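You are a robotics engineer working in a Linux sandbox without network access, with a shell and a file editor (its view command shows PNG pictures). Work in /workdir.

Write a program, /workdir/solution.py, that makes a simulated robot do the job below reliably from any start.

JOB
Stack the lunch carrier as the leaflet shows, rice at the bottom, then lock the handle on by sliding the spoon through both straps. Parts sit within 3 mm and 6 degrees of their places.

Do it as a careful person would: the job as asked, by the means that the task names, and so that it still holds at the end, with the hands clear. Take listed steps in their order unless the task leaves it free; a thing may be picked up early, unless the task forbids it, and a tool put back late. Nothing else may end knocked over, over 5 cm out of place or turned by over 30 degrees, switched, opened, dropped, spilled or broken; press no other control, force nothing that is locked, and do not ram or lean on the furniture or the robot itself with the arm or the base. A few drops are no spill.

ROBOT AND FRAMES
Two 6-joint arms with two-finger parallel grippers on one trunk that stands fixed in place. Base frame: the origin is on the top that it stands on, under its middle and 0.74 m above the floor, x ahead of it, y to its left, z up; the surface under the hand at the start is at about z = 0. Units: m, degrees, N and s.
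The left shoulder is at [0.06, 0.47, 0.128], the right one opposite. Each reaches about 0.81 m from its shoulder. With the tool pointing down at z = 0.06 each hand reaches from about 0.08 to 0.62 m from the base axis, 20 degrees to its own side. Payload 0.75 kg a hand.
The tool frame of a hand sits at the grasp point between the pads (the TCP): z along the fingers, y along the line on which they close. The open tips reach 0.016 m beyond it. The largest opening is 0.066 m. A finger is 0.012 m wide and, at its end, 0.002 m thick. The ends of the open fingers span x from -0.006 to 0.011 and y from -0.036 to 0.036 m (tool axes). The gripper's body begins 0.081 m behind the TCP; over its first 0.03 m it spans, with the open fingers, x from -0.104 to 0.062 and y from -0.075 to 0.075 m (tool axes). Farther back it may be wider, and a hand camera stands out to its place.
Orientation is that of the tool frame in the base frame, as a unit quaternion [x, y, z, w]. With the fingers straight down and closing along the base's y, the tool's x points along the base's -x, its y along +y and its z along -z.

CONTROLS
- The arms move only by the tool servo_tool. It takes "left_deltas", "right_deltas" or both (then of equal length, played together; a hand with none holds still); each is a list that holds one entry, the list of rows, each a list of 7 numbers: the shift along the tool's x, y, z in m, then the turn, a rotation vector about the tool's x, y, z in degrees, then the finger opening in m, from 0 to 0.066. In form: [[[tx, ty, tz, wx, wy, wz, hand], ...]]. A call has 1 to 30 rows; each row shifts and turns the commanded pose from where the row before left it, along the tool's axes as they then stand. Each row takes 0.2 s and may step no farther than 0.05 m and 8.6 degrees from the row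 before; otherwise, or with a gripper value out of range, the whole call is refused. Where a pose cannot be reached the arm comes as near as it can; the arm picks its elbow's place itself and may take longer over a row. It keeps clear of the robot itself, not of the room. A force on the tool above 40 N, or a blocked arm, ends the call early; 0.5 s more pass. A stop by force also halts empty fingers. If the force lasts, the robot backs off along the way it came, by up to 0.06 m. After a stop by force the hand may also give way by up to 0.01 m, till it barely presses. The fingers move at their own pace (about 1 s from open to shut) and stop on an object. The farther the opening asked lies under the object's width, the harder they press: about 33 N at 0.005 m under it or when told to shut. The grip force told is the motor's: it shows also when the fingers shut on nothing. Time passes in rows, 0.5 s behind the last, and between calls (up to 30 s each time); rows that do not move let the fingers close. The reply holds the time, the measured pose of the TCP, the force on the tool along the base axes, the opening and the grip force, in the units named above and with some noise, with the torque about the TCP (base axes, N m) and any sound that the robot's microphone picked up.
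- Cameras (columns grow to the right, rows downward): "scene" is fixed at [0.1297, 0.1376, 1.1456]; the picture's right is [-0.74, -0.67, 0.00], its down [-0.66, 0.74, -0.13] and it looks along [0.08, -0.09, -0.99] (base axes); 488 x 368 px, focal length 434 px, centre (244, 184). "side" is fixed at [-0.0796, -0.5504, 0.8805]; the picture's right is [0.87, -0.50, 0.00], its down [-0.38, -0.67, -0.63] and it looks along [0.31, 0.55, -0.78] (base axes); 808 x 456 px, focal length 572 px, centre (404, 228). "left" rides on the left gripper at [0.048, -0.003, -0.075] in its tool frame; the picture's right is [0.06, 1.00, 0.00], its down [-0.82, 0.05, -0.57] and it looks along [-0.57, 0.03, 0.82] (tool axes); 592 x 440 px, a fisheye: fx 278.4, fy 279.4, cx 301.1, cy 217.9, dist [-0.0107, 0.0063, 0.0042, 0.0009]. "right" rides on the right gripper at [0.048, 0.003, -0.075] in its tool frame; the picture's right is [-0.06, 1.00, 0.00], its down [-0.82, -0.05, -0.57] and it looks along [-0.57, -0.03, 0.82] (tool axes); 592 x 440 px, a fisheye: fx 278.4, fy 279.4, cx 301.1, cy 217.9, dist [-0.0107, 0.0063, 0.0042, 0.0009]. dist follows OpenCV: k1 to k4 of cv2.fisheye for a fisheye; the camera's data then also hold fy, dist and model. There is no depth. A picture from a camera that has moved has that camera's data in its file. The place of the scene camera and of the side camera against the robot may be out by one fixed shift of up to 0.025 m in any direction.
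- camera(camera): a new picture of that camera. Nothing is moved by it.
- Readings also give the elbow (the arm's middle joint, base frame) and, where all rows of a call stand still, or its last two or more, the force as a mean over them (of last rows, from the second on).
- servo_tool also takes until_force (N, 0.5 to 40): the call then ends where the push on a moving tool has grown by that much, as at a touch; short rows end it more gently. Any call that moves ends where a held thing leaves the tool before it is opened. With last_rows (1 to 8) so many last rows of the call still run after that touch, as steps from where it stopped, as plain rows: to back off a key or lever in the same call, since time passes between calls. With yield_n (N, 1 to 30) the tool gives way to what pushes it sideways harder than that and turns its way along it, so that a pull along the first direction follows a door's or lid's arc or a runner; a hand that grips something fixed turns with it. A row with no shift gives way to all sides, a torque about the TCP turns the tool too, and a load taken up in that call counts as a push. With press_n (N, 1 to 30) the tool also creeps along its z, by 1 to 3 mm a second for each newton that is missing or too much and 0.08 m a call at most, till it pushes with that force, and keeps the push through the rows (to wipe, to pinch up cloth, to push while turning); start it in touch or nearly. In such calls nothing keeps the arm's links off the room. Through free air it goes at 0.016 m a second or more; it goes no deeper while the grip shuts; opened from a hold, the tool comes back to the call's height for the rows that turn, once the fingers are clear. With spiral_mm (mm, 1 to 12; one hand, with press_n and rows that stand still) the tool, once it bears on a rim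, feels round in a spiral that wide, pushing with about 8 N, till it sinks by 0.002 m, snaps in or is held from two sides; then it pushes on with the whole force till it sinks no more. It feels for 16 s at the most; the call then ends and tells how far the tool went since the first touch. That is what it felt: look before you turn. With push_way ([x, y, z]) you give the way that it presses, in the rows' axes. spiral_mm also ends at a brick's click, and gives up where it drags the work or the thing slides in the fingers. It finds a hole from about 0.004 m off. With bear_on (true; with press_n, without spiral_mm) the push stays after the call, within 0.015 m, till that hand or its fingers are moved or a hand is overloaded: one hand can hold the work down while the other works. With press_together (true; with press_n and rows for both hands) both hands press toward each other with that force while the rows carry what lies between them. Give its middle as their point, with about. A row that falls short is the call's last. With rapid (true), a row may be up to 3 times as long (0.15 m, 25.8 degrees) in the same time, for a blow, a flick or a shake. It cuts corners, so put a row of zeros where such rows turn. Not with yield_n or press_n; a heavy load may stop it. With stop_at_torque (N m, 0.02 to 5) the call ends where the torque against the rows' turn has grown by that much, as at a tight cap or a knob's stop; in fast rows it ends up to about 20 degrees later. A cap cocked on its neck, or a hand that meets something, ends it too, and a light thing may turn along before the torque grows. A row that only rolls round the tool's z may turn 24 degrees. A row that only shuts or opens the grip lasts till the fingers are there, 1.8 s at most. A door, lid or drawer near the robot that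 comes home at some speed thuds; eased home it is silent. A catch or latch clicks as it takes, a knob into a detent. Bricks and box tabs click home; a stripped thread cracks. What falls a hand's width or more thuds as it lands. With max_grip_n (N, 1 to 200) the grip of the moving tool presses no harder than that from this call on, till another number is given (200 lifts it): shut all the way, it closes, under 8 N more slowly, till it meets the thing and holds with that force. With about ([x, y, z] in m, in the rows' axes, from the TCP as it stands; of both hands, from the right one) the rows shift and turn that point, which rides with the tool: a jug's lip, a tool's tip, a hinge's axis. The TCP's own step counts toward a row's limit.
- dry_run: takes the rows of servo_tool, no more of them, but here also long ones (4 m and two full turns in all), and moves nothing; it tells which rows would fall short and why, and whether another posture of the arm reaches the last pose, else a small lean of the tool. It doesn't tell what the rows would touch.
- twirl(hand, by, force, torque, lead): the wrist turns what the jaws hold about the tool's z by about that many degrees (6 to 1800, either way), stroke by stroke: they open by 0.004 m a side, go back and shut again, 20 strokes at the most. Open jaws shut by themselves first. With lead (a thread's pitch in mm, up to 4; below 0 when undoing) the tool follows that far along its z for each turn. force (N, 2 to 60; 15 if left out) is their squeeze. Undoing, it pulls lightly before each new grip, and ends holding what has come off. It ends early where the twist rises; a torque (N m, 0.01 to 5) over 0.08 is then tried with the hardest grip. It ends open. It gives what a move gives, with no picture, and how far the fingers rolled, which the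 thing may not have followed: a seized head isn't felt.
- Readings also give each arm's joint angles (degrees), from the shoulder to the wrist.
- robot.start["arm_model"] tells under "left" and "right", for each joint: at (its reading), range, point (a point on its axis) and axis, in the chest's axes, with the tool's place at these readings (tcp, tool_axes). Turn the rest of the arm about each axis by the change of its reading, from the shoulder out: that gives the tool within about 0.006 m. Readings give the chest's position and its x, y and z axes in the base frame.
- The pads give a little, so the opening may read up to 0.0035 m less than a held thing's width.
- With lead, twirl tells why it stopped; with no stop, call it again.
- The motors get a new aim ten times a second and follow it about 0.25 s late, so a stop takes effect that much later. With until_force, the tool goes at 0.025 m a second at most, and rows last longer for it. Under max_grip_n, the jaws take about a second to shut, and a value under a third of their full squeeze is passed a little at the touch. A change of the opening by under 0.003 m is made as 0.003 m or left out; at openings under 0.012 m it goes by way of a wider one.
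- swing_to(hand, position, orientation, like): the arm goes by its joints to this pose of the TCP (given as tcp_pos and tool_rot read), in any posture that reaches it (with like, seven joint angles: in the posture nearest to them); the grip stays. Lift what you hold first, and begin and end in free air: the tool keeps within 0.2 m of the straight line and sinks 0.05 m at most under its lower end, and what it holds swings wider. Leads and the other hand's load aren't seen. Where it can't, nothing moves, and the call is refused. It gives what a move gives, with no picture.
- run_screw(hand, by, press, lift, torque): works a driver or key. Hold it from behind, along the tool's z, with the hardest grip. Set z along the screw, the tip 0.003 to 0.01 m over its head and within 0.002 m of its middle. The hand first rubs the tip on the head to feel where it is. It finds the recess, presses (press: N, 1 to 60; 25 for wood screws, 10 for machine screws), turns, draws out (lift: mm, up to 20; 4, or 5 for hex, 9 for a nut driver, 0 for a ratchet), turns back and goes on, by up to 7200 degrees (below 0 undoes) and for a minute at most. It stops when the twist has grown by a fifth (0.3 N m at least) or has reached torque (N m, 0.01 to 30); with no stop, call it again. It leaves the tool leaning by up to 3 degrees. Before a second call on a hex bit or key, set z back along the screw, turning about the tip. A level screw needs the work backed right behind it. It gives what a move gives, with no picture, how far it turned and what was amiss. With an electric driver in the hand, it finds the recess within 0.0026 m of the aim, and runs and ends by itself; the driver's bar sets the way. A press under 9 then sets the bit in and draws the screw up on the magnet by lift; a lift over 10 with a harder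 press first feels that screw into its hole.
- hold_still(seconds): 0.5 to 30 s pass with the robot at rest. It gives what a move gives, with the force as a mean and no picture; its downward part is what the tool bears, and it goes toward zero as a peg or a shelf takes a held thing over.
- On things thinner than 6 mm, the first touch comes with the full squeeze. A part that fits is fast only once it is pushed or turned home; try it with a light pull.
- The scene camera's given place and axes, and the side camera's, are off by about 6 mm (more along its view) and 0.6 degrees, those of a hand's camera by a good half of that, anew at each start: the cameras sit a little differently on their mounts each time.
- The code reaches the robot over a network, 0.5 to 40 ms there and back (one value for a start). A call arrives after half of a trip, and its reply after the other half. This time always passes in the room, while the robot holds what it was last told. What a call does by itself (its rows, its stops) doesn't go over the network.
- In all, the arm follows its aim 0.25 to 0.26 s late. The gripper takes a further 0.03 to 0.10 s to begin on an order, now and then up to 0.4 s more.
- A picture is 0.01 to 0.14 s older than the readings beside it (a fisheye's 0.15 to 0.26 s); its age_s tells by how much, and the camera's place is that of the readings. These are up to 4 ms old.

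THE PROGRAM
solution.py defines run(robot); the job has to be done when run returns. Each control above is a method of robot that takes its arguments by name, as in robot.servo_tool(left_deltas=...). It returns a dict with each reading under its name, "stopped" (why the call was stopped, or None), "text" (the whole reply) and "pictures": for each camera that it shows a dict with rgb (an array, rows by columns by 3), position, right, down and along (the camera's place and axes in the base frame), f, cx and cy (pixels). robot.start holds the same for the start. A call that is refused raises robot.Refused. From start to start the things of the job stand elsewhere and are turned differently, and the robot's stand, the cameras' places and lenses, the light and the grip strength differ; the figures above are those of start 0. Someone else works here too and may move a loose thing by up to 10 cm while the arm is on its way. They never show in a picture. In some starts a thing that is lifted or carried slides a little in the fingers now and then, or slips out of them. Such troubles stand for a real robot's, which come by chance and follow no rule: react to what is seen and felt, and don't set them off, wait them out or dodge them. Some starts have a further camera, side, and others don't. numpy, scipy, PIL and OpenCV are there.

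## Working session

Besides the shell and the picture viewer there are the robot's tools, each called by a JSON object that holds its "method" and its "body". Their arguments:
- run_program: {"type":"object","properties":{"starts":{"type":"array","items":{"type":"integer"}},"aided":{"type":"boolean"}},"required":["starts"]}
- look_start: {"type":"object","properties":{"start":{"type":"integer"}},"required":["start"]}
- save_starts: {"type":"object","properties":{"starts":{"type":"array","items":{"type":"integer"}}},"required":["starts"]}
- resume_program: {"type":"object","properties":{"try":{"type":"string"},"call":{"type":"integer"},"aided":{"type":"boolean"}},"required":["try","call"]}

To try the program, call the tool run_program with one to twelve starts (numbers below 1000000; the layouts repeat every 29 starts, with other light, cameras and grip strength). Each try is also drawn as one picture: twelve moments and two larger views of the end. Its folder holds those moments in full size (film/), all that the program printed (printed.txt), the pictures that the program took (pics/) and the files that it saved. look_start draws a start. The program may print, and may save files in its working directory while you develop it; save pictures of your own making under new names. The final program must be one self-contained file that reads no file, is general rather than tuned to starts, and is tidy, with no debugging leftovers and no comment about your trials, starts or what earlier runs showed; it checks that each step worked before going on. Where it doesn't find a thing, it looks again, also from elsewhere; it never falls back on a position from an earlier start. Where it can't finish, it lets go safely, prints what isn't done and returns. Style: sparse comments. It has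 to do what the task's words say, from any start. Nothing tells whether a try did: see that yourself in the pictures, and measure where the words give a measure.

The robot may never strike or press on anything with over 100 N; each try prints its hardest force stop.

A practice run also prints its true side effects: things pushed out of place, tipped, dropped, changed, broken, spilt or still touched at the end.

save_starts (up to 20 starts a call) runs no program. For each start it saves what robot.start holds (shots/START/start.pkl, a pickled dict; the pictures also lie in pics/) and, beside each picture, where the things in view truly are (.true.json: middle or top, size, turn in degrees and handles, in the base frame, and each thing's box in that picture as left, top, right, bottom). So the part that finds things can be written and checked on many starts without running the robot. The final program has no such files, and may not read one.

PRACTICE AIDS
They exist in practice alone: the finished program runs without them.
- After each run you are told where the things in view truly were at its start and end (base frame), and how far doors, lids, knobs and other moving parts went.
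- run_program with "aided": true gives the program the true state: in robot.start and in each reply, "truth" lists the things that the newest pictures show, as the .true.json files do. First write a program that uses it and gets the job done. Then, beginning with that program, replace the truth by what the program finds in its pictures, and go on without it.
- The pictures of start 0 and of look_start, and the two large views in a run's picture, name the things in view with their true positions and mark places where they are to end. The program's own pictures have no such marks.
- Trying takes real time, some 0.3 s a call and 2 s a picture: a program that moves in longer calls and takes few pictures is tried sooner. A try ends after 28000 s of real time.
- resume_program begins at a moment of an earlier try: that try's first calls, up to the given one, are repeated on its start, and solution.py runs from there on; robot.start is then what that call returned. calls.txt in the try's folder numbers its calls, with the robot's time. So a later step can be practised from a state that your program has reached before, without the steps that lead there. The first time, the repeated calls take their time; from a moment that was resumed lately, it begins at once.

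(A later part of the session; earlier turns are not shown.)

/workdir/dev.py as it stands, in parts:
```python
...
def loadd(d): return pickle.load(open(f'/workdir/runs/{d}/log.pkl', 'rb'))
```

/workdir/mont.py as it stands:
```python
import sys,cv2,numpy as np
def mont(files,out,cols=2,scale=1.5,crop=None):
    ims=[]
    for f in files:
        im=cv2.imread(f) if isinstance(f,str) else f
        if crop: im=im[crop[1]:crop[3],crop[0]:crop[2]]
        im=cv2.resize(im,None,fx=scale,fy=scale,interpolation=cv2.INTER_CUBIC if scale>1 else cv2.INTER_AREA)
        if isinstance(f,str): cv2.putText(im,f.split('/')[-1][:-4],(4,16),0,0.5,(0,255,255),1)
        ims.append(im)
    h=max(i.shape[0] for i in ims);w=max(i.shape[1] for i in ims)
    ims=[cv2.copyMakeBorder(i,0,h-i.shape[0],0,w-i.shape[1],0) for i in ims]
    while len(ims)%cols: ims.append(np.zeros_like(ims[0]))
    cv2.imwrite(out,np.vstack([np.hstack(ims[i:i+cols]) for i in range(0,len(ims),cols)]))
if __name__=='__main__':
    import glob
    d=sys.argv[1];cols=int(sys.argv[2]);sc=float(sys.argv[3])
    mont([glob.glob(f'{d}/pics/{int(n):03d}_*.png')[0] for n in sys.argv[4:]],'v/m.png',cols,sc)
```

View /workdir/v/a.png

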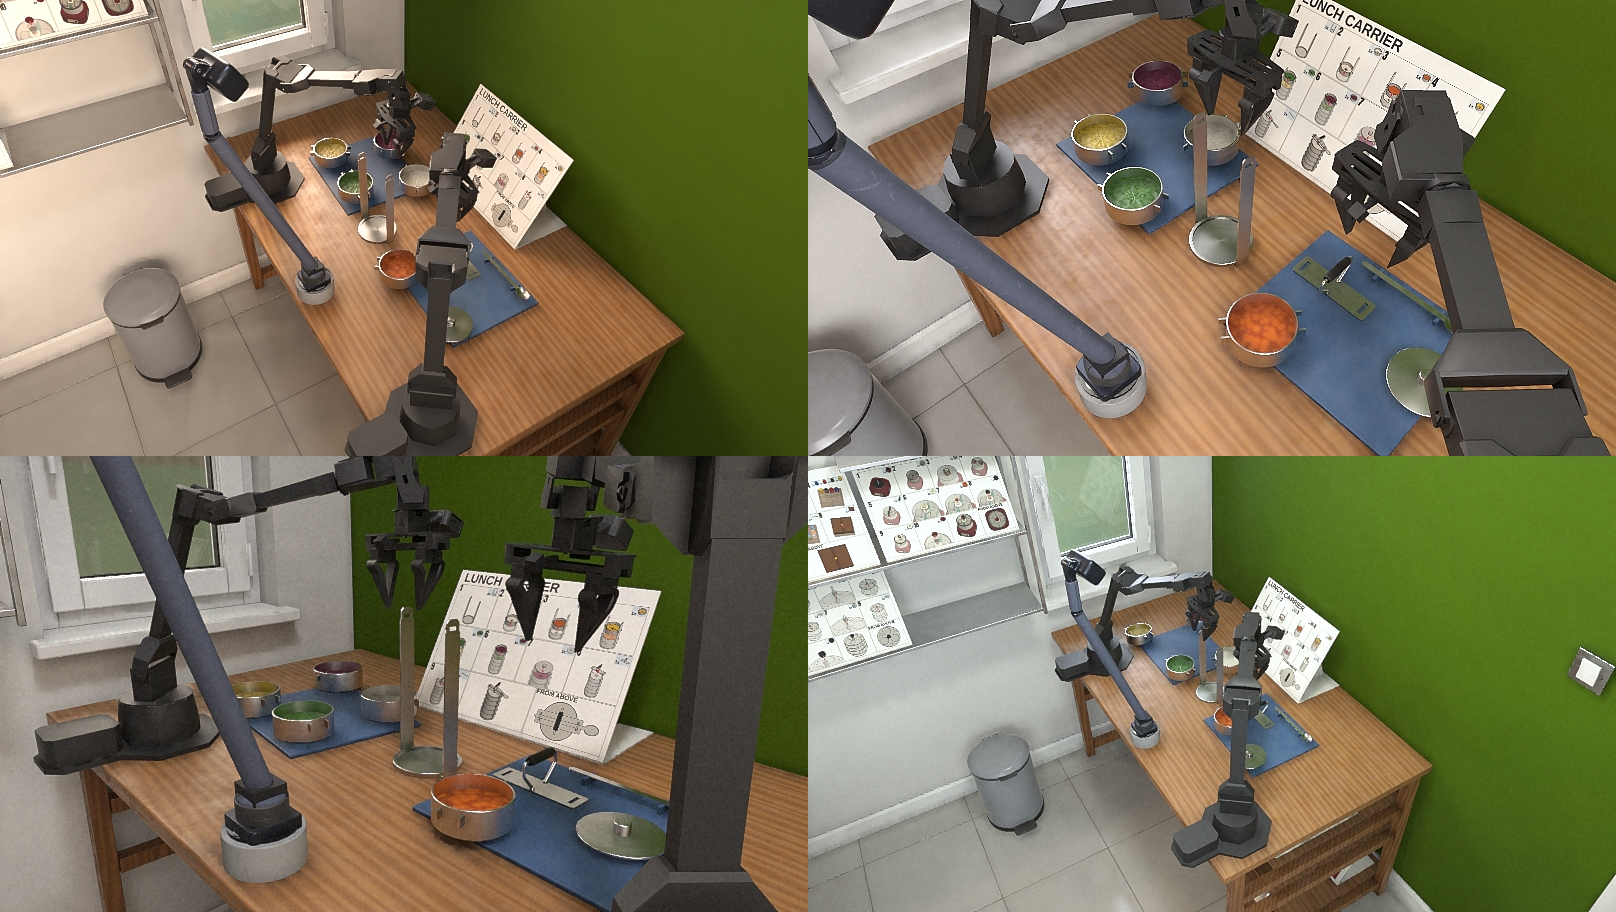

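```bash
cd /workdir; ls -la . src exp runs
```

```text
.:
total 68
drwxr-xr-x  9 agent agent 4096 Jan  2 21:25 .
drwxr-xr-x 22 root  root  4096 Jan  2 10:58 ..
-rw-r--r--  1 agent agent 1847 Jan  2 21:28 dev.py
drwxr-xr-x  2 agent agent 4096 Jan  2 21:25 exp
-rw-r--r--  1 agent agent  936 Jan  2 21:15 mont.py
drwxr-xr-x  2 agent agent 4096 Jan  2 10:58 pics
drwxr-xr-x  8 agent agent 4096 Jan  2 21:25 runs
drwxr-xr-x 31 agent agent 4096 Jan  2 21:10 shots
-rw-r--r--  1 agent agent  327 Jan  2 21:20 show.py
-rw-r--r--  1 agent agent 4594 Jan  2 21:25 solution.py
drwxr-xr-x  2 agent agent 4096 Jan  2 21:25 src
drwxr-xr-x  3 agent agent 4096 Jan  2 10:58 start0
-rw-r--r--  1 agent agent  741 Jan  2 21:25 t1.py
-rw-r--r--  1 agent agent  992 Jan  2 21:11 tab.py
drwxr-xr-x  2 agent agent 4096 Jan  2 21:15 v

exp:
total 32
drwxr-xr-x 2 agent agent 4096 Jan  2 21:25 .
drwxr-xr-x 9 agent agent 4096 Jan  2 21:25 ..
-rw-r--r-- 1 agent agent 3129 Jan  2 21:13 base.py
-rw-r--r-- 1 agent agent 2150 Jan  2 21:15 cam.py
-rw-r--r-- 1 agent agent 1685 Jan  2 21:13 e1.py
-rw-r--r-- 1 agent agent 2955 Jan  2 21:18 e2.py
-rw-r--r-- 1 agent agent 1262 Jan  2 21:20 e3.py
-rw-r--r-- 1 agent agent 1465 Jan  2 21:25 e4.py

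runs:
total 32
drwxr-xr-x 8 agent agent 4096 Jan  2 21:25 .
drwxr-xr-x 9 agent agent 4096 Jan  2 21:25 ..
drwxr-xr-x 4 agent agent 4096 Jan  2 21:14 003_start4
drwxr-xr-x 4 agent agent 4096 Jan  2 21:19 004_start4
drwxr-xr-x 4 agent agent 4096 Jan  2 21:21 005_start9
drwxr-xr-x 4 agent agent 4096 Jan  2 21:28 006_start11
drwxr-xr-x 4 agent agent 4096 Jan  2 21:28 006_start12
drwxr-xr-x 4 agent agent 4096 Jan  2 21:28 006_start27

src:
total 32
drwxr-xr-x 2 agent agent 4096 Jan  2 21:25 .
drwxr-xr-x 9 agent agent 4096 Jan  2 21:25 ..
-rw-r--r-- 1 agent agent 1500 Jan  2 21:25 a_geom.py
-rw-r--r-- 1 agent agent 6013 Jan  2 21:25 b_shapes.py
-rw-r--r-- 1 agent agent 8632 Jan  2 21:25 c_vision.py
```

```bash
cd /workdir; cat src/a_geom.py src/b_shapes.py src/c_vision.py; cat dev.py t1.py
```

```text
import cv2
import numpy as np
from scipy.spatial import ConvexHull
from scipy.spatial.transform import Rotation

DEG = np.pi / 180
EX, EY, EZ = np.eye(3)


def unit(v):
    return v / (np.linalg.norm(v, axis=-1, keepdims=True) + 1e-12)


def spin(v):
    return Rotation.from_rotvec(v).as_matrix()


def rotvec(R):
    return Rotation.from_matrix(R).as_rotvec()


def pose(p=(0, 0, 0), R=None):
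    T = np.eye(4)
    T[:3, 3] = p
    if R is not None:
        T[:3, :3] = R
    return T


def turned(axis, degrees):
    return pose(R=spin(axis * degrees * DEG))


def flat(x, y, z, yaw=0.0):
    return pose((x, y, z)) @ turned(EZ, yaw)


def inv(T):
    return pose(-T[:3, :3].T @ T[:3, 3], T[:3, :3].T)


def carry(T, points):
    return np.asarray(points, float) @ T[:3, :3].T + T[:3, 3]


def nudged(T, d):
    """T shifted by d[:3] and turned about its own origin by d[3:], both in the outer axes."""
    return pose(T[:3, 3] + d[:3], spin(d[3:]) @ T[:3, :3])


def gap(T, base):
    """The nudge that takes base to T."""
    return np.r_[T[:3, 3] - base[:3, 3], rotvec(T[:3, :3] @ base[:3, :3].T)]


def yaw_of(T):
    return np.arctan2(T[1, 0] - T[0, 1], T[0, 0] + T[1, 1]) / DEG


def tilt_of(T):
    return np.arccos(np.clip(T[2, 2], -1, 1)) / DEG


def wrap(degrees, period=360.0):
    return (degrees + period / 2) % period - period / 2


def spread(shift_mm, turn_deg):
    """Standard deviations of a nudge."""
    return np.r_[np.ones(3) * shift_mm * 1e-3, np.ones(3) * turn_deg * DEG]


class Piece:
    """A convex solid, with the edges that a camera can see on it."""

    def __init__(self, points, weight=1.0):
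        self.points = np.asarray(points, float)
        self.weight = weight
        hull = ConvexHull(self.points)
        self.planes = np.unique(hull.equations.round(6), axis=0)
        ends, faces = [], []
        for i, (corners, others) in enumerate(zip(hull.simplices, hull.neighbors)):
            for k, j in enumerate(others):
                if j > i and hull.equations[i, :3] @ hull.equations[j, :3] < 0.99999:
                    ends.append(self.points[np.delete(corners, k)])
                    faces.append(hull.equations[[i, j]])
        self.ends, self.faces = np.array(ends), np.array(faces)
        self.sharp = (self.faces[:, 0, :3] * self.faces[:, 1, :3]).sum(1) < 0.8

    def edges(self, eye):
        front = self.faces[..., :3] @ eye + self.faces[..., 3] > 0
        return self.ends[(front[:, 0] != front[:, 1]) | (front[:, 0] & self.sharp)]

    def hides(self, points, eye, grow):
        here = points @ self.planes[:, :3].T + self.planes[:, 3] - grow
        rate = self.planes[:, :3] @ eye + self.planes[:, 3] - grow - here
        t = -here / np.where(np.abs(rate) < 1e-12, 1e-12, rate)
        enter = np.where(rate <= -1e-12, t, 0).max(1).clip(0)
        leave = np.where(rate > -1e-12, t, 1).min(1).clip(None, 1)
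        return enter < leave

    def distance(self, points):
        return (points @ self.planes[:, :3].T + self.planes[:, 3]).max(-1)


class Shape:
    """Convex pieces, and lines drawn on them as (corners, outward normal, weight)."""

    def __init__(self, pieces, marks=()):
        self.pieces, self.marks = pieces, marks

    def outline(self, eye, step):
        """Points on the edges seen from eye, about step radians apart, with their tangents and weights."""
        groups = [(p.edges(eye), p.weight, p) for p in self.pieces if p.weight > 0]
        groups += [(np.stack([c, np.roll(c, -1, 0)], 1), w, None) for c, n, w in self.marks if (eye - c[0]) @ n > 0]
        out = [np.zeros((0, 7))]
        for ends, weight, own in groups:
            span = ends[:, 1] - ends[:, 0]
            seen = np.linalg.norm(unit(ends[:, 1] - eye) - unit(ends[:, 0] - eye), axis=1) / step
            count = np.ceil(seen).astype(int)
            k = np.repeat(np.arange(len(ends)), count)
            along = (np.arange(len(k)) - np.repeat(np.cumsum(count) - count, count) + 0.5) / count[k]
            points = ends[k, 0] + span[k] * along[:, None]
            free = np.ones(len(k), bool)
            for other in self.pieces:
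                if other is not own:
                    free &= ~other.hides(points, eye, 1e-4 if own else -2e-4)
            out.append(np.c_[points, unit(span[k]), weight * seen[k] / count[k]][free])
        out = np.vstack(out)
        return out[:, :3], out[:, 3:6], out[:, 6]

    def hides(self, points, eye, grow):
        return np.any([p.hides(points, eye, grow) for p in self.pieces], axis=0)

    def distance(self, points):
        return np.min([p.distance(points) for p in self.pieces], axis=0)


def circle(r, z, n=64):
    a = np.arange(n) * 2 * np.pi / n
    return np.c_[r * np.cos(a), r * np.sin(a), np.full(n, z)]


def lathe(*rings, n=64):
    return np.vstack([circle(r, z, n) for r, z in rings])


def block(xs, ys, zs):
    return np.array([(x, y, z) for x in xs for y in ys for z in zs])


def rectangle(xs, ys, zs):
    return block(xs, ys, zs)[[0, 1, 3, 2]]


def mm(points):
    return np.asarray(points, float) / 1000


def tier_shape(r_in=51.0, r_out=54.0, lug_in=15.0, lug_out=18.0, lug_lo=21.0, lug_hi=39.0, foot=5.0, foot_r=49.0):
    pieces = [Piece(mm(lathe((r_out, foot), (r_out, 45)))), Piece(mm(lathe((foot_r, 0), (50.5, foot))), 0.3)]
    for sx in (-1, 1):
        for sy in (-1, 1):
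            lug = np.vstack([block((50, 64), (lug_in, lug_out), (lug_lo + 3, lug_hi)), block((50, 64), [lug_out], [lug_lo])])
            pieces.append(Piece(mm(lug * (sx, sy, 1)), 2.0))
    return Shape(pieces, [(mm(circle(r_in, 45)), EZ, 1.0)])


def frame_shape(half=13.0, inner=58.0, tongue=11.0, shoulder=229.0, slot_lo=232.0, slot_hi=239.0, slot=7.0, lip=8.0, lip_r=52.0, cut=4.0):
    pieces, marks = [Piece(mm(lathe((56, 0), (56, lip))))], [(mm(circle(lip_r, lip)), EZ, 0.5)]
    for side in (-1, 1):
        xs = (side * inner, side * 61.0)
        pieces.append(Piece(mm(block(xs, (-half, half), (0, shoulder)))))
        top = np.vstack([block(xs, (-tongue, tongue), (shoulder, 248 - cut)), block(xs, (cut - tongue, tongue - cut), [248])])
        pieces.append(Piece(mm(top), 1.5))
        for x, out in zip(xs, (-side, side)):
            marks.append((mm(rectangle([x], (-slot, slot), (slot_lo, slot_hi))), out * EX, 1.5))
    return Shape(pieces, marks)


def lid_shape(edge=4.0, edge_top=6.0, dome=9.0, knob=10.0):
    return Shape([Piece(mm(lathe((55, edge), (55, edge_top), (12, dome)))), Piece(mm(lathe((knob, dome), (knob, 24), n=32)))])


def handle_shape(half=20.0, thick=3.0, slot_at=59.5, slot_x=3.0, slot_y=12.0, bar=7.0, bar_half=30.0):
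    plate = np.vstack([block((-72, 72), (2.5 - half, half - 2.5), (0, thick)), block((-69.5, 69.5), (-half, half), (0, thick))])
    grip = lathe((bar, -bar_half), (bar, bar_half), n=24)[:, [0, 2, 1]] + (0, 0, 58 - bar)
    slots = [(mm(rectangle((x - slot_x, x + slot_x), (-slot_y, slot_y), [thick])), EZ, 1.5) for x in (-slot_at, slot_at)]
    return Shape([Piece(mm(plate)), Piece(mm(grip))], slots)


def spoon_shape(half=6.0, thick=3.0, bowl=21.5, bowl_z=5.0, cut=4.0, tip=2.5):
    stem = np.vstack([block((-100.5 + cut, 62), (-half, half), (0, thick)), block([-100.5], (-tip, tip), (0, thick))])
    cup = lathe((0.6, 0), (1, bowl_z), n=32) * (bowl, 15, 1) + (100.5 - bowl, 0, 0)
    return Shape([Piece(mm(stem)), Piece(mm(cup))])


TIER, FRAME, LID, HANDLE, SPOON = tier_shape(), frame_shape(), lid_shape(), handle_shape(), spoon_shape()
BOARD = Shape([Piece(mm(block((-155, 155), (-135, 135), (0, 8))))])


class View:
    """One picture with its lens, its pose T and the things that stand in its way."""

    def __init__(self, picture):
        self.rgb = np.asarray(picture['rgb'])[..., :3]
        axes = np.array([picture['right'], picture['down'], picture['along']]).T
        self.T = pose(picture['position'], Rotation.from_matrix(axes).as_matrix())
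        self.f = np.array([picture['f'], picture.get('fy', picture['f'])], float)
        self.c = np.array([picture['cx'], picture['cy']], float) - 0.5
        self.k = np.array(picture['dist'], float) if picture.get('model') == 'fisheye' else None
        self.image = cv2.GaussianBlur(self.rgb.astype(np.float32), (0, 0), 0.6)
        h, w = self.rgb.shape[:2]
        self.clear = np.zeros((h, w), np.uint8)
        self.clear[2:-2, 2:-2] = 1
        if self.k is not None:
            y, x = np.ogrid[:h, :w]
            self.clear[np.hypot(x - self.c[0], y - self.c[1]) > 1.03 * self.f[0]] = 0
        self.screens = []
        self.maps = {}

    def lens(self, X):
        """Pixels of points in the camera's axes."""
        if self.k is None:
            return X[..., :2] / np.maximum(X[..., 2:], 1e-6) * self.f + self.c
        r = np.hypot(X[..., 0], X[..., 1]) + 1e-12
        t = np.arctan2(r, X[..., 2])
        bent = t * np.polyval([*self.k[::-1], 1.0], t * t)
        return X[..., :2] * (bent / r)[..., None] * self.f + self.c

    def pixels(self, points):
        return self.lens(carry(inv(self.T), points))

    def rays(self, uv):
        m = (np.asarray(uv, float) - self.c) / self.f
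        if self.k is None:
            return unit(np.concatenate([m, np.ones_like(m[..., :1])], -1))
        bent = np.linalg.norm(m, axis=-1, keepdims=True) + 1e-12
        t = bent
        for _ in range(6):
            t = bent / np.polyval([*self.k[::-1], 1.0], t * t)
        return np.concatenate([m * np.sin(t) / bent, np.cos(t)], -1)

    def index(self, uv):
        h, w = self.clear.shape
        return np.rint(uv[..., 1]).clip(0, h - 1).astype(int), np.rint(uv[..., 0]).clip(0, w - 1).astype(int)

    def shows(self, points):
        free = self.clear[self.index(self.pixels(points))] > 0
        for shape, T, grow in self.screens:
            free &= ~shape.hides(carry(inv(T), points), carry(inv(T), self.T[:3, 3]), grow)
        return free

    def sample(self, uv):
        uv = uv.astype(np.float32)
        return cv2.remap(self.image, uv[..., 0], uv[..., 1], cv2.INTER_LINEAR, borderMode=cv2.BORDER_REPLICATE)

    def outline(self, shape, T, step=4.0):
        """The shape's unhidden edge points, about step pixels apart, in its own frame."""
        points, tangents, weights = shape.outline(carry(inv(T), self.T[:3, 3]), step / self.f[0])
        keep = self.shows(carry(T, points))
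        return points[keep], tangents[keep], weights[keep]

    def edge_maps(self, reach):
        """For each of 12 directions, how much edge of that direction lies within reach pixels."""
        if reach not in self.maps:
            if reach == 0:
                gx, gy = (cv2.Sobel(self.image, cv2.CV_32F, *d, scale=0.125) for d in ((1, 0), (0, 1)))
                xx, xy, yy = (cv2.GaussianBlur((a * b).sum(2), (0, 0), 0.5) for a, b in ((gx, gx), (gx, gy), (gy, gy)))
                maps = []
                for a in np.arange(12) * np.pi / 12:
                    across = xx * np.cos(a) ** 2 + 2 * xy * np.cos(a) * np.sin(a) + yy * np.sin(a) ** 2
                    maps.append(across / (across + 6 * (xx + yy - across) + 120) * self.clear)
            else:
                disc = cv2.getStructuringElement(cv2.MORPH_ELLIPSE, (2 * reach + 1,) * 2)
                maps = [cv2.GaussianBlur(cv2.dilate(m, disc), (0, 0), 0.6 * reach) for m in self.edge_maps(0)]
            self.maps[reach] = np.array(maps, np.float32)
        return self.maps[reach]

    def scores(self, outline, poses, reach):
        """The mean edge response along an outline, for many poses at once."""
        points, tangents, weights = outline
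        seen = (inv(self.T) @ poses).astype(np.float32)
        X = points.astype(np.float32) @ seen[:, :3, :3].transpose(0, 2, 1) + seen[:, None, :3, 3]
        uv = self.lens(X)
        way = self.lens(X + 1e-3 * tangents.astype(np.float32) @ seen[:, :3, :3].transpose(0, 2, 1)) - uv
        bins = np.rint(np.arctan2(way[..., 0], -way[..., 1]) * 12 / np.pi).astype(int) % 12
        return self.edge_maps(reach)[(bins, *self.index(uv))] @ weights / (weights.sum() + 1e-9)

    def match(self, outline, T, width):
        """Pairs an outline with the edges near it: offsets, their slopes by a nudge of T, weights."""
        points, tangents, weights = outline
        arm, R = points @ T[:3, :3].T, self.T[:3, :3]
        X = (arm + T[:3, 3] - self.T[:3, 3]) @ R
        uv = self.lens(X)
        slope = np.stack([self.lens(X + 1e-5 * row) - uv for row in R], -1) / 1e-5
        way = unit(np.einsum('nij,nj->ni', slope, tangents @ T[:3, :3].T))
        normal = way[:, ::-1] * (1, -1)
        s = np.arange(-np.ceil(2.5 * width + 2), np.ceil(2.5 * width + 2) + 0.1, 0.5)
        line = uv[:, None] + normal[:, None] * s[:, None]
        before, middle, after = (self.sample(line + way[:, None] * k) for k in (-1.3, 0, 1.3))
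        profile = (before + middle + after) / 3
        edge = np.linalg.norm(profile[:, 2:] - profile[:, :-2], axis=2)
        skew = np.linalg.norm(after - before, axis=2)[:, 2:-2] / 2.6
        a, b, c = edge[:, :-2], edge[:, 1:-1], edge[:, 2:]
        at = s[2:-2] + 0.25 * (a - c) / np.minimum(a + c - 2 * b, -1e-6) * ((b > a) & (b >= c))
        strength = b * b / (b * b + 6 * skew * skew + 120) * ((b > a) & (b >= c))
        vote = strength * np.exp(-0.5 * (at / width) ** 2)
        best = vote.argmax(1)[:, None]
        offset, trust = np.take_along_axis(at, best, 1)[:, 0], np.take_along_axis(vote, best, 1)[:, 0]
        push = np.einsum('ni,nij->nj', normal, slope)
        return offset, np.c_[push, np.cross(arm, push)], weights * trust * trust / (vote.sum(1) + 1e-6)


def refine(view, shape, T, prior, stiffness, widths=(3, 3, 2, 2, 1.5, 1.5, 1, 1, 0.8, 0.8, 0.7, 0.7)):
    """Draws a pose onto the picture's edges, tied to prior: the pose, its information and the share of edge found."""
    information, share = np.zeros((6, 6)), 0.0
    for i, width in enumerate(widths):
        if i % 4 == 0:
            outline = view.outline(shape, T)
            if len(outline[0]) < 6:
                return T, np.zeros((6, 6)), 0.0
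        offset, J, weight = view.match(outline, T, width)
        share = weight.sum() / outline[2].sum()
        weight = weight / (1.5 * width) ** 2
        information = J.T @ (J * weight[:, None])
        T = nudged(T, np.linalg.solve(information + stiffness, J.T @ (weight * offset) - stiffness @ gap(T, prior)))
    return T, information, share


def scatter(T, steps):
    poses = np.tile(T, (len(steps), 1, 1))
    poses[:, :3, :3] = spin(steps[:, 3:]) @ T[:3, :3]
    poses[:, :3, 3] += steps[:, :3]
    return poses


def locate(view, shape, guess, sigma, tries=6, samples=3000):
    """Searches the poses within about two sigma of a guess: the best pose, its information and its share of edge."""
    rng = np.random.default_rng(0)
    stiffness = np.diag(sigma ** -2.0)
    coarse = view.outline(shape, guess, 8.0)
    if len(coarse[0]) < 6:
        return guess, np.zeros((6, 6)), 0.0
    pick = rng.permutation(len(coarse[0]))[:160]
    coarse = tuple(part[pick] for part in coarse)
    scale = view.f[0] / np.linalg.norm(carry(guess, coarse[0]) - view.T[:3, 3], axis=1).mean()
    size = np.linalg.norm(coarse[0], axis=1).mean()
    pixel = np.r_[np.ones(3), np.ones(3) / size] / scale
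    steps = rng.normal(size=(samples, 6)) * sigma
    steps[0] = 0
    for reach in (4, 2, 2, 1):
        value = view.scores(coarse, scatter(guess, steps), reach) - 0.004 * ((steps / sigma) ** 2).sum(1)
        best = []
        for i in np.argsort(-value)[:400]:
            if len(best) < 20 and all(np.abs((steps[i] - b) / pixel).max() > 1.5 * reach for b in best):
                best.append(steps[i])
        jitter = rng.normal(size=(len(best), 50, 6)) * np.minimum(0.5 * sigma, reach * pixel)
        jitter[:, 0] = 0
        steps = (np.array(best)[:, None] + jitter).reshape(-1, 6)
    starts = [guess] + [nudged(guess, b) for b in best[:tries]]
    fits = [refine(view, shape, T, guess, stiffness, (2, 2, 1.5, 1.5, 1, 1, 0.8, 0.8)) for T in starts]
    T = max(fits, key=lambda fit: fit[2] - 0.004 * ((gap(fit[0], guess) / sigma) ** 2).sum())[0]
    return refine(view, shape, T, guess, stiffness, (1, 1, 0.8, 0.8, 0.7, 0.7, 0.7, 0.7))
import glob, pickle, json, time, sys
import numpy as np
np.set_printoptions(precision=4, suppress=True, linewidth=200)
for _f in sorted(glob.glob('/workdir/src/*.py')): exec(compile(open(_f).read(), _f, 'exec'))
from mont import mont
def overlay(view, items, k=2, box=None, colour=(0, 255, 255), step=3.0):
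    im = cv2.resize(np.ascontiguousarray(view.rgb[..., ::-1]), None, fx=k, fy=k, interpolation=cv2.INTER_CUBIC)
    for it in items:
        shape, T = it[:2]; col = it[2] if len(it) > 2 else colour
        P = view.outline(shape, T, step)[0]
        for u, v in (view.pixels(carry(T, P)) + .5) * k - .5:
            cv2.circle(im, (int(u * 16), int(v * 16)), 12 if k < 4 else 20, col, -1, cv2.LINE_AA, 4)
    if box is not None:
        x0, y0, x1, y1 = (np.array(box).clip(0) * k).astype(int); im = im[y0:y1, x0:x1]
    return im
def crop_of(view, shape, T, m=12):
    uv = view.pixels(carry(T, view.outline(shape, T)[0])); return np.r_[uv.min(0) - m, uv.max(0) + m]
def true_pose(t):
    n = t['name']; x, y, z = t['centre']
    z0 = z - t['size'][2] / 2
    if 'board' in n: z0 = 0
    return flat(x, y, z0, t['yaw'])
def shape_of(n):
    return TIER if 'tier' in n else FRAME if 'frame' in n else LID if 'lid' in n else HANDLE if 'handle' in n else SPOON if 'spoon' in n else BOARD if 'board' in n else None
def things(truth): return {t['name']: t for t in truth}
def load(run):
    return pickle.load(open(glob.glob(f'/workdir/runs/{run:03d}_*')[0] + '/log.pkl', 'rb'))
def dark_mask(view):
    g = cv2.GaussianBlur(view.rgb.astype(np.float32), (0, 0), 1.5)
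    m = ((g.max(2) < 70) & (g.max(2) - g.min(2) < 16)).astype(np.uint8); m[:140] = 0
    m = cv2.morphologyEx(m, cv2.MORPH_OPEN, np.ones((7, 7)))
    view.clear[cv2.dilate(m, np.ones((7, 7))) > 0] = 0
def loadd(d): return pickle.load(open(f'/workdir/runs/{d}/log.pkl', 'rb'))
from dev import *
L={l['tag']:l for l in load(3)}
ims=[]
for tag,name in [('rice','rice tier'),('beans','beans tier'),('handle','carrier handle'),('handle2','carrier handle'),('spoon','locking spoon'),('lid','carrier lid'),('strap','carrier frame'),('base','carrier frame'),('top','carrier frame')]:
    l=L[tag];v=View(l['pic']);dark_mask(v) if 'handle' not in tag else 0
    t=things(l['reply']['truth'])[name];G=true_pose(t);sh=shape_of(name)
    t0=time.time();T,I,s=locate(v,sh,G,spread(8,3));d=gap(T,G)
    print(tag,(d[:3]*1000).round(1),(d[3:]/DEG).round(1),round(s,2),round(time.time()-t0,2))
    b=crop_of(v,sh,T);k=min(640/(b[2]-max(b[0],0)),450/(b[3]-max(b[1],0)))
    ims.append(overlay(v,[(sh,T)],k,b))
mont(ims,'v/a.png',3,1)
```

```bash
cd /workdir; cat exp/base.py exp/e4.py; cat mont.py show.py
```

```text
import pickle
import numpy as np
from scipy.spatial.transform import Rotation as Rot
np.set_printoptions(precision=4, suppress=True, linewidth=200)
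def rot(axis, deg): return Rot.from_euler(axis, deg, degrees=True).as_matrix()
DOWN = np.diag([-1.0, 1.0, -1.0])
def tool(yaw, lean=0.0, roll=0.0):
    return rot('z', yaw) @ rot('y', -lean) @ DOWN @ rot('z', roll)
SH = {'left': np.array([0.06, 0.47, 0.128]), 'right': np.array([0.06, -0.47, 0.128])}
def ik(side, p, R):
    w = p - 0.1997 * R[:, 2] - SH[side]
    psi = np.degrees(np.arctan2(w[1], w[0])); r = np.hypot(w[0], w[1]); d = np.hypot(r, w[2])
    a, b = 0.3059, 0.3
    if d > a + b: return None
    al = np.degrees(np.arccos((a*a + d*d - b*b) / (2*a*d))); be = np.degrees(np.arccos((a*a + b*b - d*d) / (2*a*b)))
    up = np.degrees(np.arctan2(r, w[2])) - al
    q1 = up - 11.31; q3 = 180 - be + 11.31
    F = rot('z', psi) @ rot('y', q1 + q3 - 90)
    M = F.T @ R @ (rot('y', 90).T @ DOWN).T
    e = Rot.from_matrix(M).as_euler('XYX', degrees=True)
    s = -1 if side == 'left' else 1
    return np.array([s*psi, q1, 0, q3, s*e[0], e[1], s*e[2]])
class Rig:
    def __init__(s, robot):
        s.robot = robot; s.last = robot.start; s.log = []
        s.cmd = {h: s.pose(h) for h in SH}; s.open = {h: 0.066 for h in SH}
    def pose(s, h):
        return np.array(s.last[h + '_tcp_pos']), Rot.from_quat(s.last[h + '_tool_rot']).as_matrix()
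    def rows(s, h, p, R, opening=None, step=0.03, turn=7.0, n=None):
        p0, R0 = s.cmd[h]; p = np.array(p, float)
        rv = Rot.from_matrix(R0.T @ R).as_rotvec()
        n = n or max(1, int(np.ceil(max(np.linalg.norm(p - p0) / step, np.degrees(np.linalg.norm(rv)) / turn))))
        if opening is not None: s.open[h] = opening
        out = []
        for i in range(n):
            Ri = R0 @ Rot.from_rotvec(rv * i / n).as_matrix()
            out.append([*map(float, Ri.T @ (p - p0) / n), *map(float, np.degrees(rv / n)), s.open[h]])
        s.cmd[h] = (p, R)
        return out
    def go(s, h, p, R=None, opening=None, step=0.03, turn=7.0, still=0, n=None, **kw):
        R = s.cmd[h][1] if R is None else R
        rows = s.rows(h, p, R, opening, step, turn, n) + [[0]*6 + [s.open[h]]] * still
        for i in range(0, len(rows), 30):
            s.last = s.robot.servo_tool(**{h + '_deltas': [rows[i:i+30]]}, **kw)
            if s.last['stopped']: print('STOPPED', s.last['stopped']); break
        s.tell(h)
        return s.last
    def tell(s, h):
        pm, Rm = s.pose(h); p, R = s.cmd[h]
        print(h[0], 't=%.1f' % s.last['time_s'], 'cmd', p, 'err', (1000*(pm - p)).round(1), Rot.from_matrix(Rm @ R.T).as_rotvec(degrees=True).round(1), 'F', s.last[h + '_wrist_force'], 'op', s.last[h + '_opening'], s.last[h + '_finger_force'], 'q', s.last[h + '_joint angles'])
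    def snap(s, cam, tag=''):
        r = s.robot.camera(camera=cam)
        s.log.append({'tag': tag, 'cam': cam, 'reply': {k: v for k, v in r.items() if k != 'pictures'}, 'last': {k: v for k, v in s.last.items() if k != 'pictures'}, 'pic': r['pictures'][cam]})
        return r
    def save(s): pickle.dump(s.log, open('log.pkl', 'wb'))
def run(robot):
    g = Rig(robot); rng = np.random.default_rng(int(robot.start['left_tcp_pos'][1]*1e4))
    g.go('left', g.cmd['left'][0] + [0, 0.02, 0.035], tool(0, 8))
    g.go('left', [0.30, 0.33, 0.27], tool(-30, 0))
    g.go('right', [0.33, -0.33, 0.25], tool(30, 0))
    for h, s in (('left', 1), ('right', -1)):
        n = 0
        while n < 26:
            p = np.array([rng.uniform(0.22, 0.47), rng.uniform(0.22, 0.45) if s > 0 else rng.uniform(-0.36, -0.05), rng.uniform(0.13, 0.29)])
            psi = np.degrees(np.arctan2(p[1] - SH[h][1], p[0] - 0.06))
            R = tool(psi + rng.uniform(-35, 35), rng.uniform(-10, 35), rng.uniform(-100, 100))
            q = ik(h, p + [0, 0, 0.02], R)
            if q is None or q[3] < 30 or q[5] > 120 or q[5] < 25 or abs(q[6]) > 150 or abs(q[6] - g.last[h + '_joint angles'][6]) > 120: continue
            aim = p + R @ [0.048, 0, -0.075]; d = R @ [-0.25, 0, 0.97]; hit = aim - d * aim[2] / d[2]
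            if not (0.22 < hit[0] < 0.46 and -0.33 < hit[1] < 0.47): continue
            g.go(h, p, R, step=0.04, turn=8, still=1); g.snap(h, 'cal'); n += 1
        g.go(h, [0.33, 0.33*s, 0.25], tool(-30*s, 0), still=1)
        g.go(h, [0.32, 0.46*s - (0.1 if s < 0 else -0.17), 0.10], tool(0, -15), still=1)
        for o in (0.066, 0.05, 0.035, 0.02, 0.003):
            g.go(h, g.cmd[h][0], opening=o, still=2); g.snap(h, 'open')
        g.go(h, [0.3, 0.5*s, 0.25], tool(0, 0), opening=0.066)
    g.save()
import sys,cv2,numpy as np
def mont(files,out,cols=2,scale=1.5,crop=None):
    ims=[]
    for f in files:
        im=cv2.imread(f) if isinstance(f,str) else f
        if crop: im=im[crop[1]:crop[3],crop[0]:crop[2]]
        im=cv2.resize(im,None,fx=scale,fy=scale,interpolation=cv2.INTER_CUBIC if scale>1 else cv2.INTER_AREA)
        if isinstance(f,str): cv2.putText(im,f.split('/')[-1][:-4],(4,16),0,0.5,(0,255,255),1)
        ims.append(im)
    h=max(i.shape[0] for i in ims);w=max(i.shape[1] for i in ims)
    ims=[cv2.copyMakeBorder(i,0,h-i.shape[0],0,w-i.shape[1],0) for i in ims]
    while len(ims)%cols: ims.append(np.zeros_like(ims[0]))
    cv2.imwrite(out,np.vstack([np.hstack(ims[i:i+cols]) for i in range(0,len(ims),cols)]))
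if __name__=='__main__':
    import glob
    d=sys.argv[1];cols=int(sys.argv[2]);sc=float(sys.argv[3])
    mont([glob.glob(f'{d}/pics/{int(n):03d}_*.png')[0] for n in sys.argv[4:]],'v/m.png',cols,sc)
import sys,pickle,cv2
from mont import mont
L=pickle.load(open(sys.argv[1]+'/log.pkl','rb'))
ims=[]
for t in sys.argv[4:]:
    for l in L:
        if l['tag']==t:
            im=l['pic']['rgb'][:,:,::-1].copy(); cv2.putText(im,t,(2,12),0,.45,(0,255,255)); ims.append(im)
mont(ims,'v/m.png',int(sys.argv[2]),float(sys.argv[3]))
```

View /workdir/start0/pics/000_side.png

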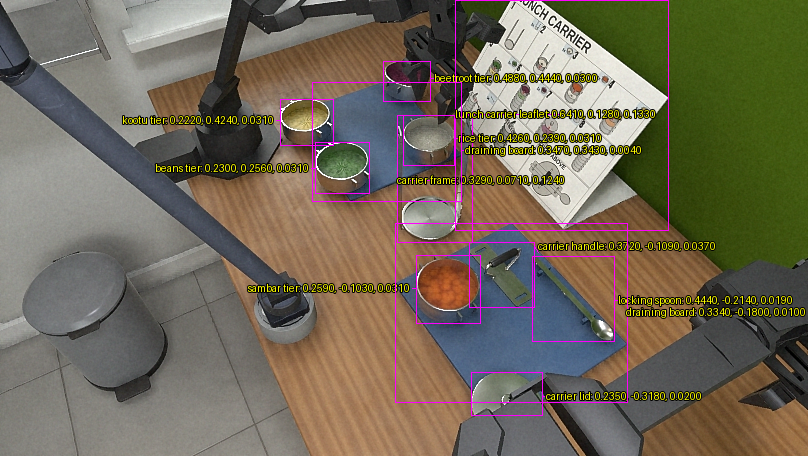

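```bash
cd /workdir; cat > t2.py <<'E'
from dev import *
L=loadd('006_start11')
print(len(L)); l=L[3]; print(l.keys()); print({k:v for k,v in l['pic'].items() if k!='rgb'}); print(l['last'].keys()); print(l['reply']['truth'][:3]); print(l['last']['text'])
mont([l['pic']['rgb'][...,::-1].copy() for l in L[0:60:5]],'v/a.png',4,0.8)
E
python t2.py
```

```text
62
dict_keys(['tag', 'cam', 'reply', 'last', 'pic'])
{'position': array([0.2097, 0.3174, 0.21  ]), 'right': array([-0.9771,  0.0569, -0.2049]), 'down': array([-0.069 ,  0.8266,  0.5585]), 'along': array([ 0.2012,  0.5598, -0.8038]), 'f': 278.4, 'cx': 301.1, 'cy': 217.9, 'fy': 279.4, 'dist': array([-0.0107,  0.0063,  0.0042,  0.0009]), 'model': 'fisheye', 'age_s': 0.238}
dict_keys(['stopped', 'text', 'time_s', 'left_tcp_pos', 'left_tool_rot', 'left_wrist_force', 'left_ft_torque', 'left_opening', 'left_finger_force', 'left_joint angles', 'left_elbow', 'right_tcp_pos', 'right_tool_rot', 'right_wrist_force', 'right_ft_torque', 'right_opening', 'right_finger_force', 'right_joint angles', 'right_elbow', "left joints allow a turn about the tool's z of", 'the left upper arm leant on something, up to 46 N', 'chest position', 'chest axes', 'hardest press of base, trunk or arm so far', 'stops so far', 'stopped in row 16 (left hand)', 'truth'])
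[{'name': 'carrier frame', 'centre': [0.25, 0.112, 0.124], 'size': [0.122, 0.112, 0.248], 'yaw': 99.0, 'tilt': 0, 'foot_top_z': [0.0, 0.248]}, {'name': 'rice tier', 'centre': [0.444, 0.212, 0.031], 'size': [0.128, 0.108, 0.045], 'yaw': 75.0, 'tilt': 0, 'foot_top_z': [0.008, 0.053]}, {'name': 'sambar tier', 'centre': [0.214, -0.073, 0.031], 'size': [0.128, 0.108, 0.045], 'yaw': -42.0, 'tilt': 0, 'foot_top_z': [0.008, 0.053]}]
time_s: 12.6
left_tcp_pos: [0.2271, 0.3627, 0.1376]
left_tool_rot: [-0.66, 0.744, -0.075, 0.07]
left_wrist_force: [-0.6, -0.2, -1.5]
left_ft_torque: [-0.09, -0.09, 0.02]
left_opening: 0.0659
left_finger_force: 0.1
left_joint angles: [39.3, -35.8, 0.0, 139.9, -7.1, 66.2, 124.8]
left_elbow: [-0.039, 0.551, 0.4062]
right_tcp_pos: [0.3313, -0.3296, 0.2487]
right_tool_rot: [-0.257, 0.966, 0.002, -0.005]
right_wrist_force: [-1.5, -0.1, -1.7]
right_ft_torque: [0.03, -0.11, 0.03]
right_opening: 0.0659
right_finger_force: 0.1
right_joint angles: [27.1, -9.8, 0.0, 97.0, 0.4, 93.3, -2.8]
right_elbow: [0.0671, -0.4669, 0.4339]
left joints allow a turn about the tool's z of: [300.0, -50.0]
the left upper arm leant on something, up to 46 N
chest position: [-0.0001, 0.0, 0.1281]
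chest axes: [[1.0, 0.0002, 0.0], [-0.0002, 1.0, 0.0], [0.0, 0.0, 1.0]]
hardest press of base, trunk or arm so far: 46 N
stops so far: 1
stopped in row 16 (left hand): the arm was blocked (upper arm on something outside); the commanded pose is now the measured one
```

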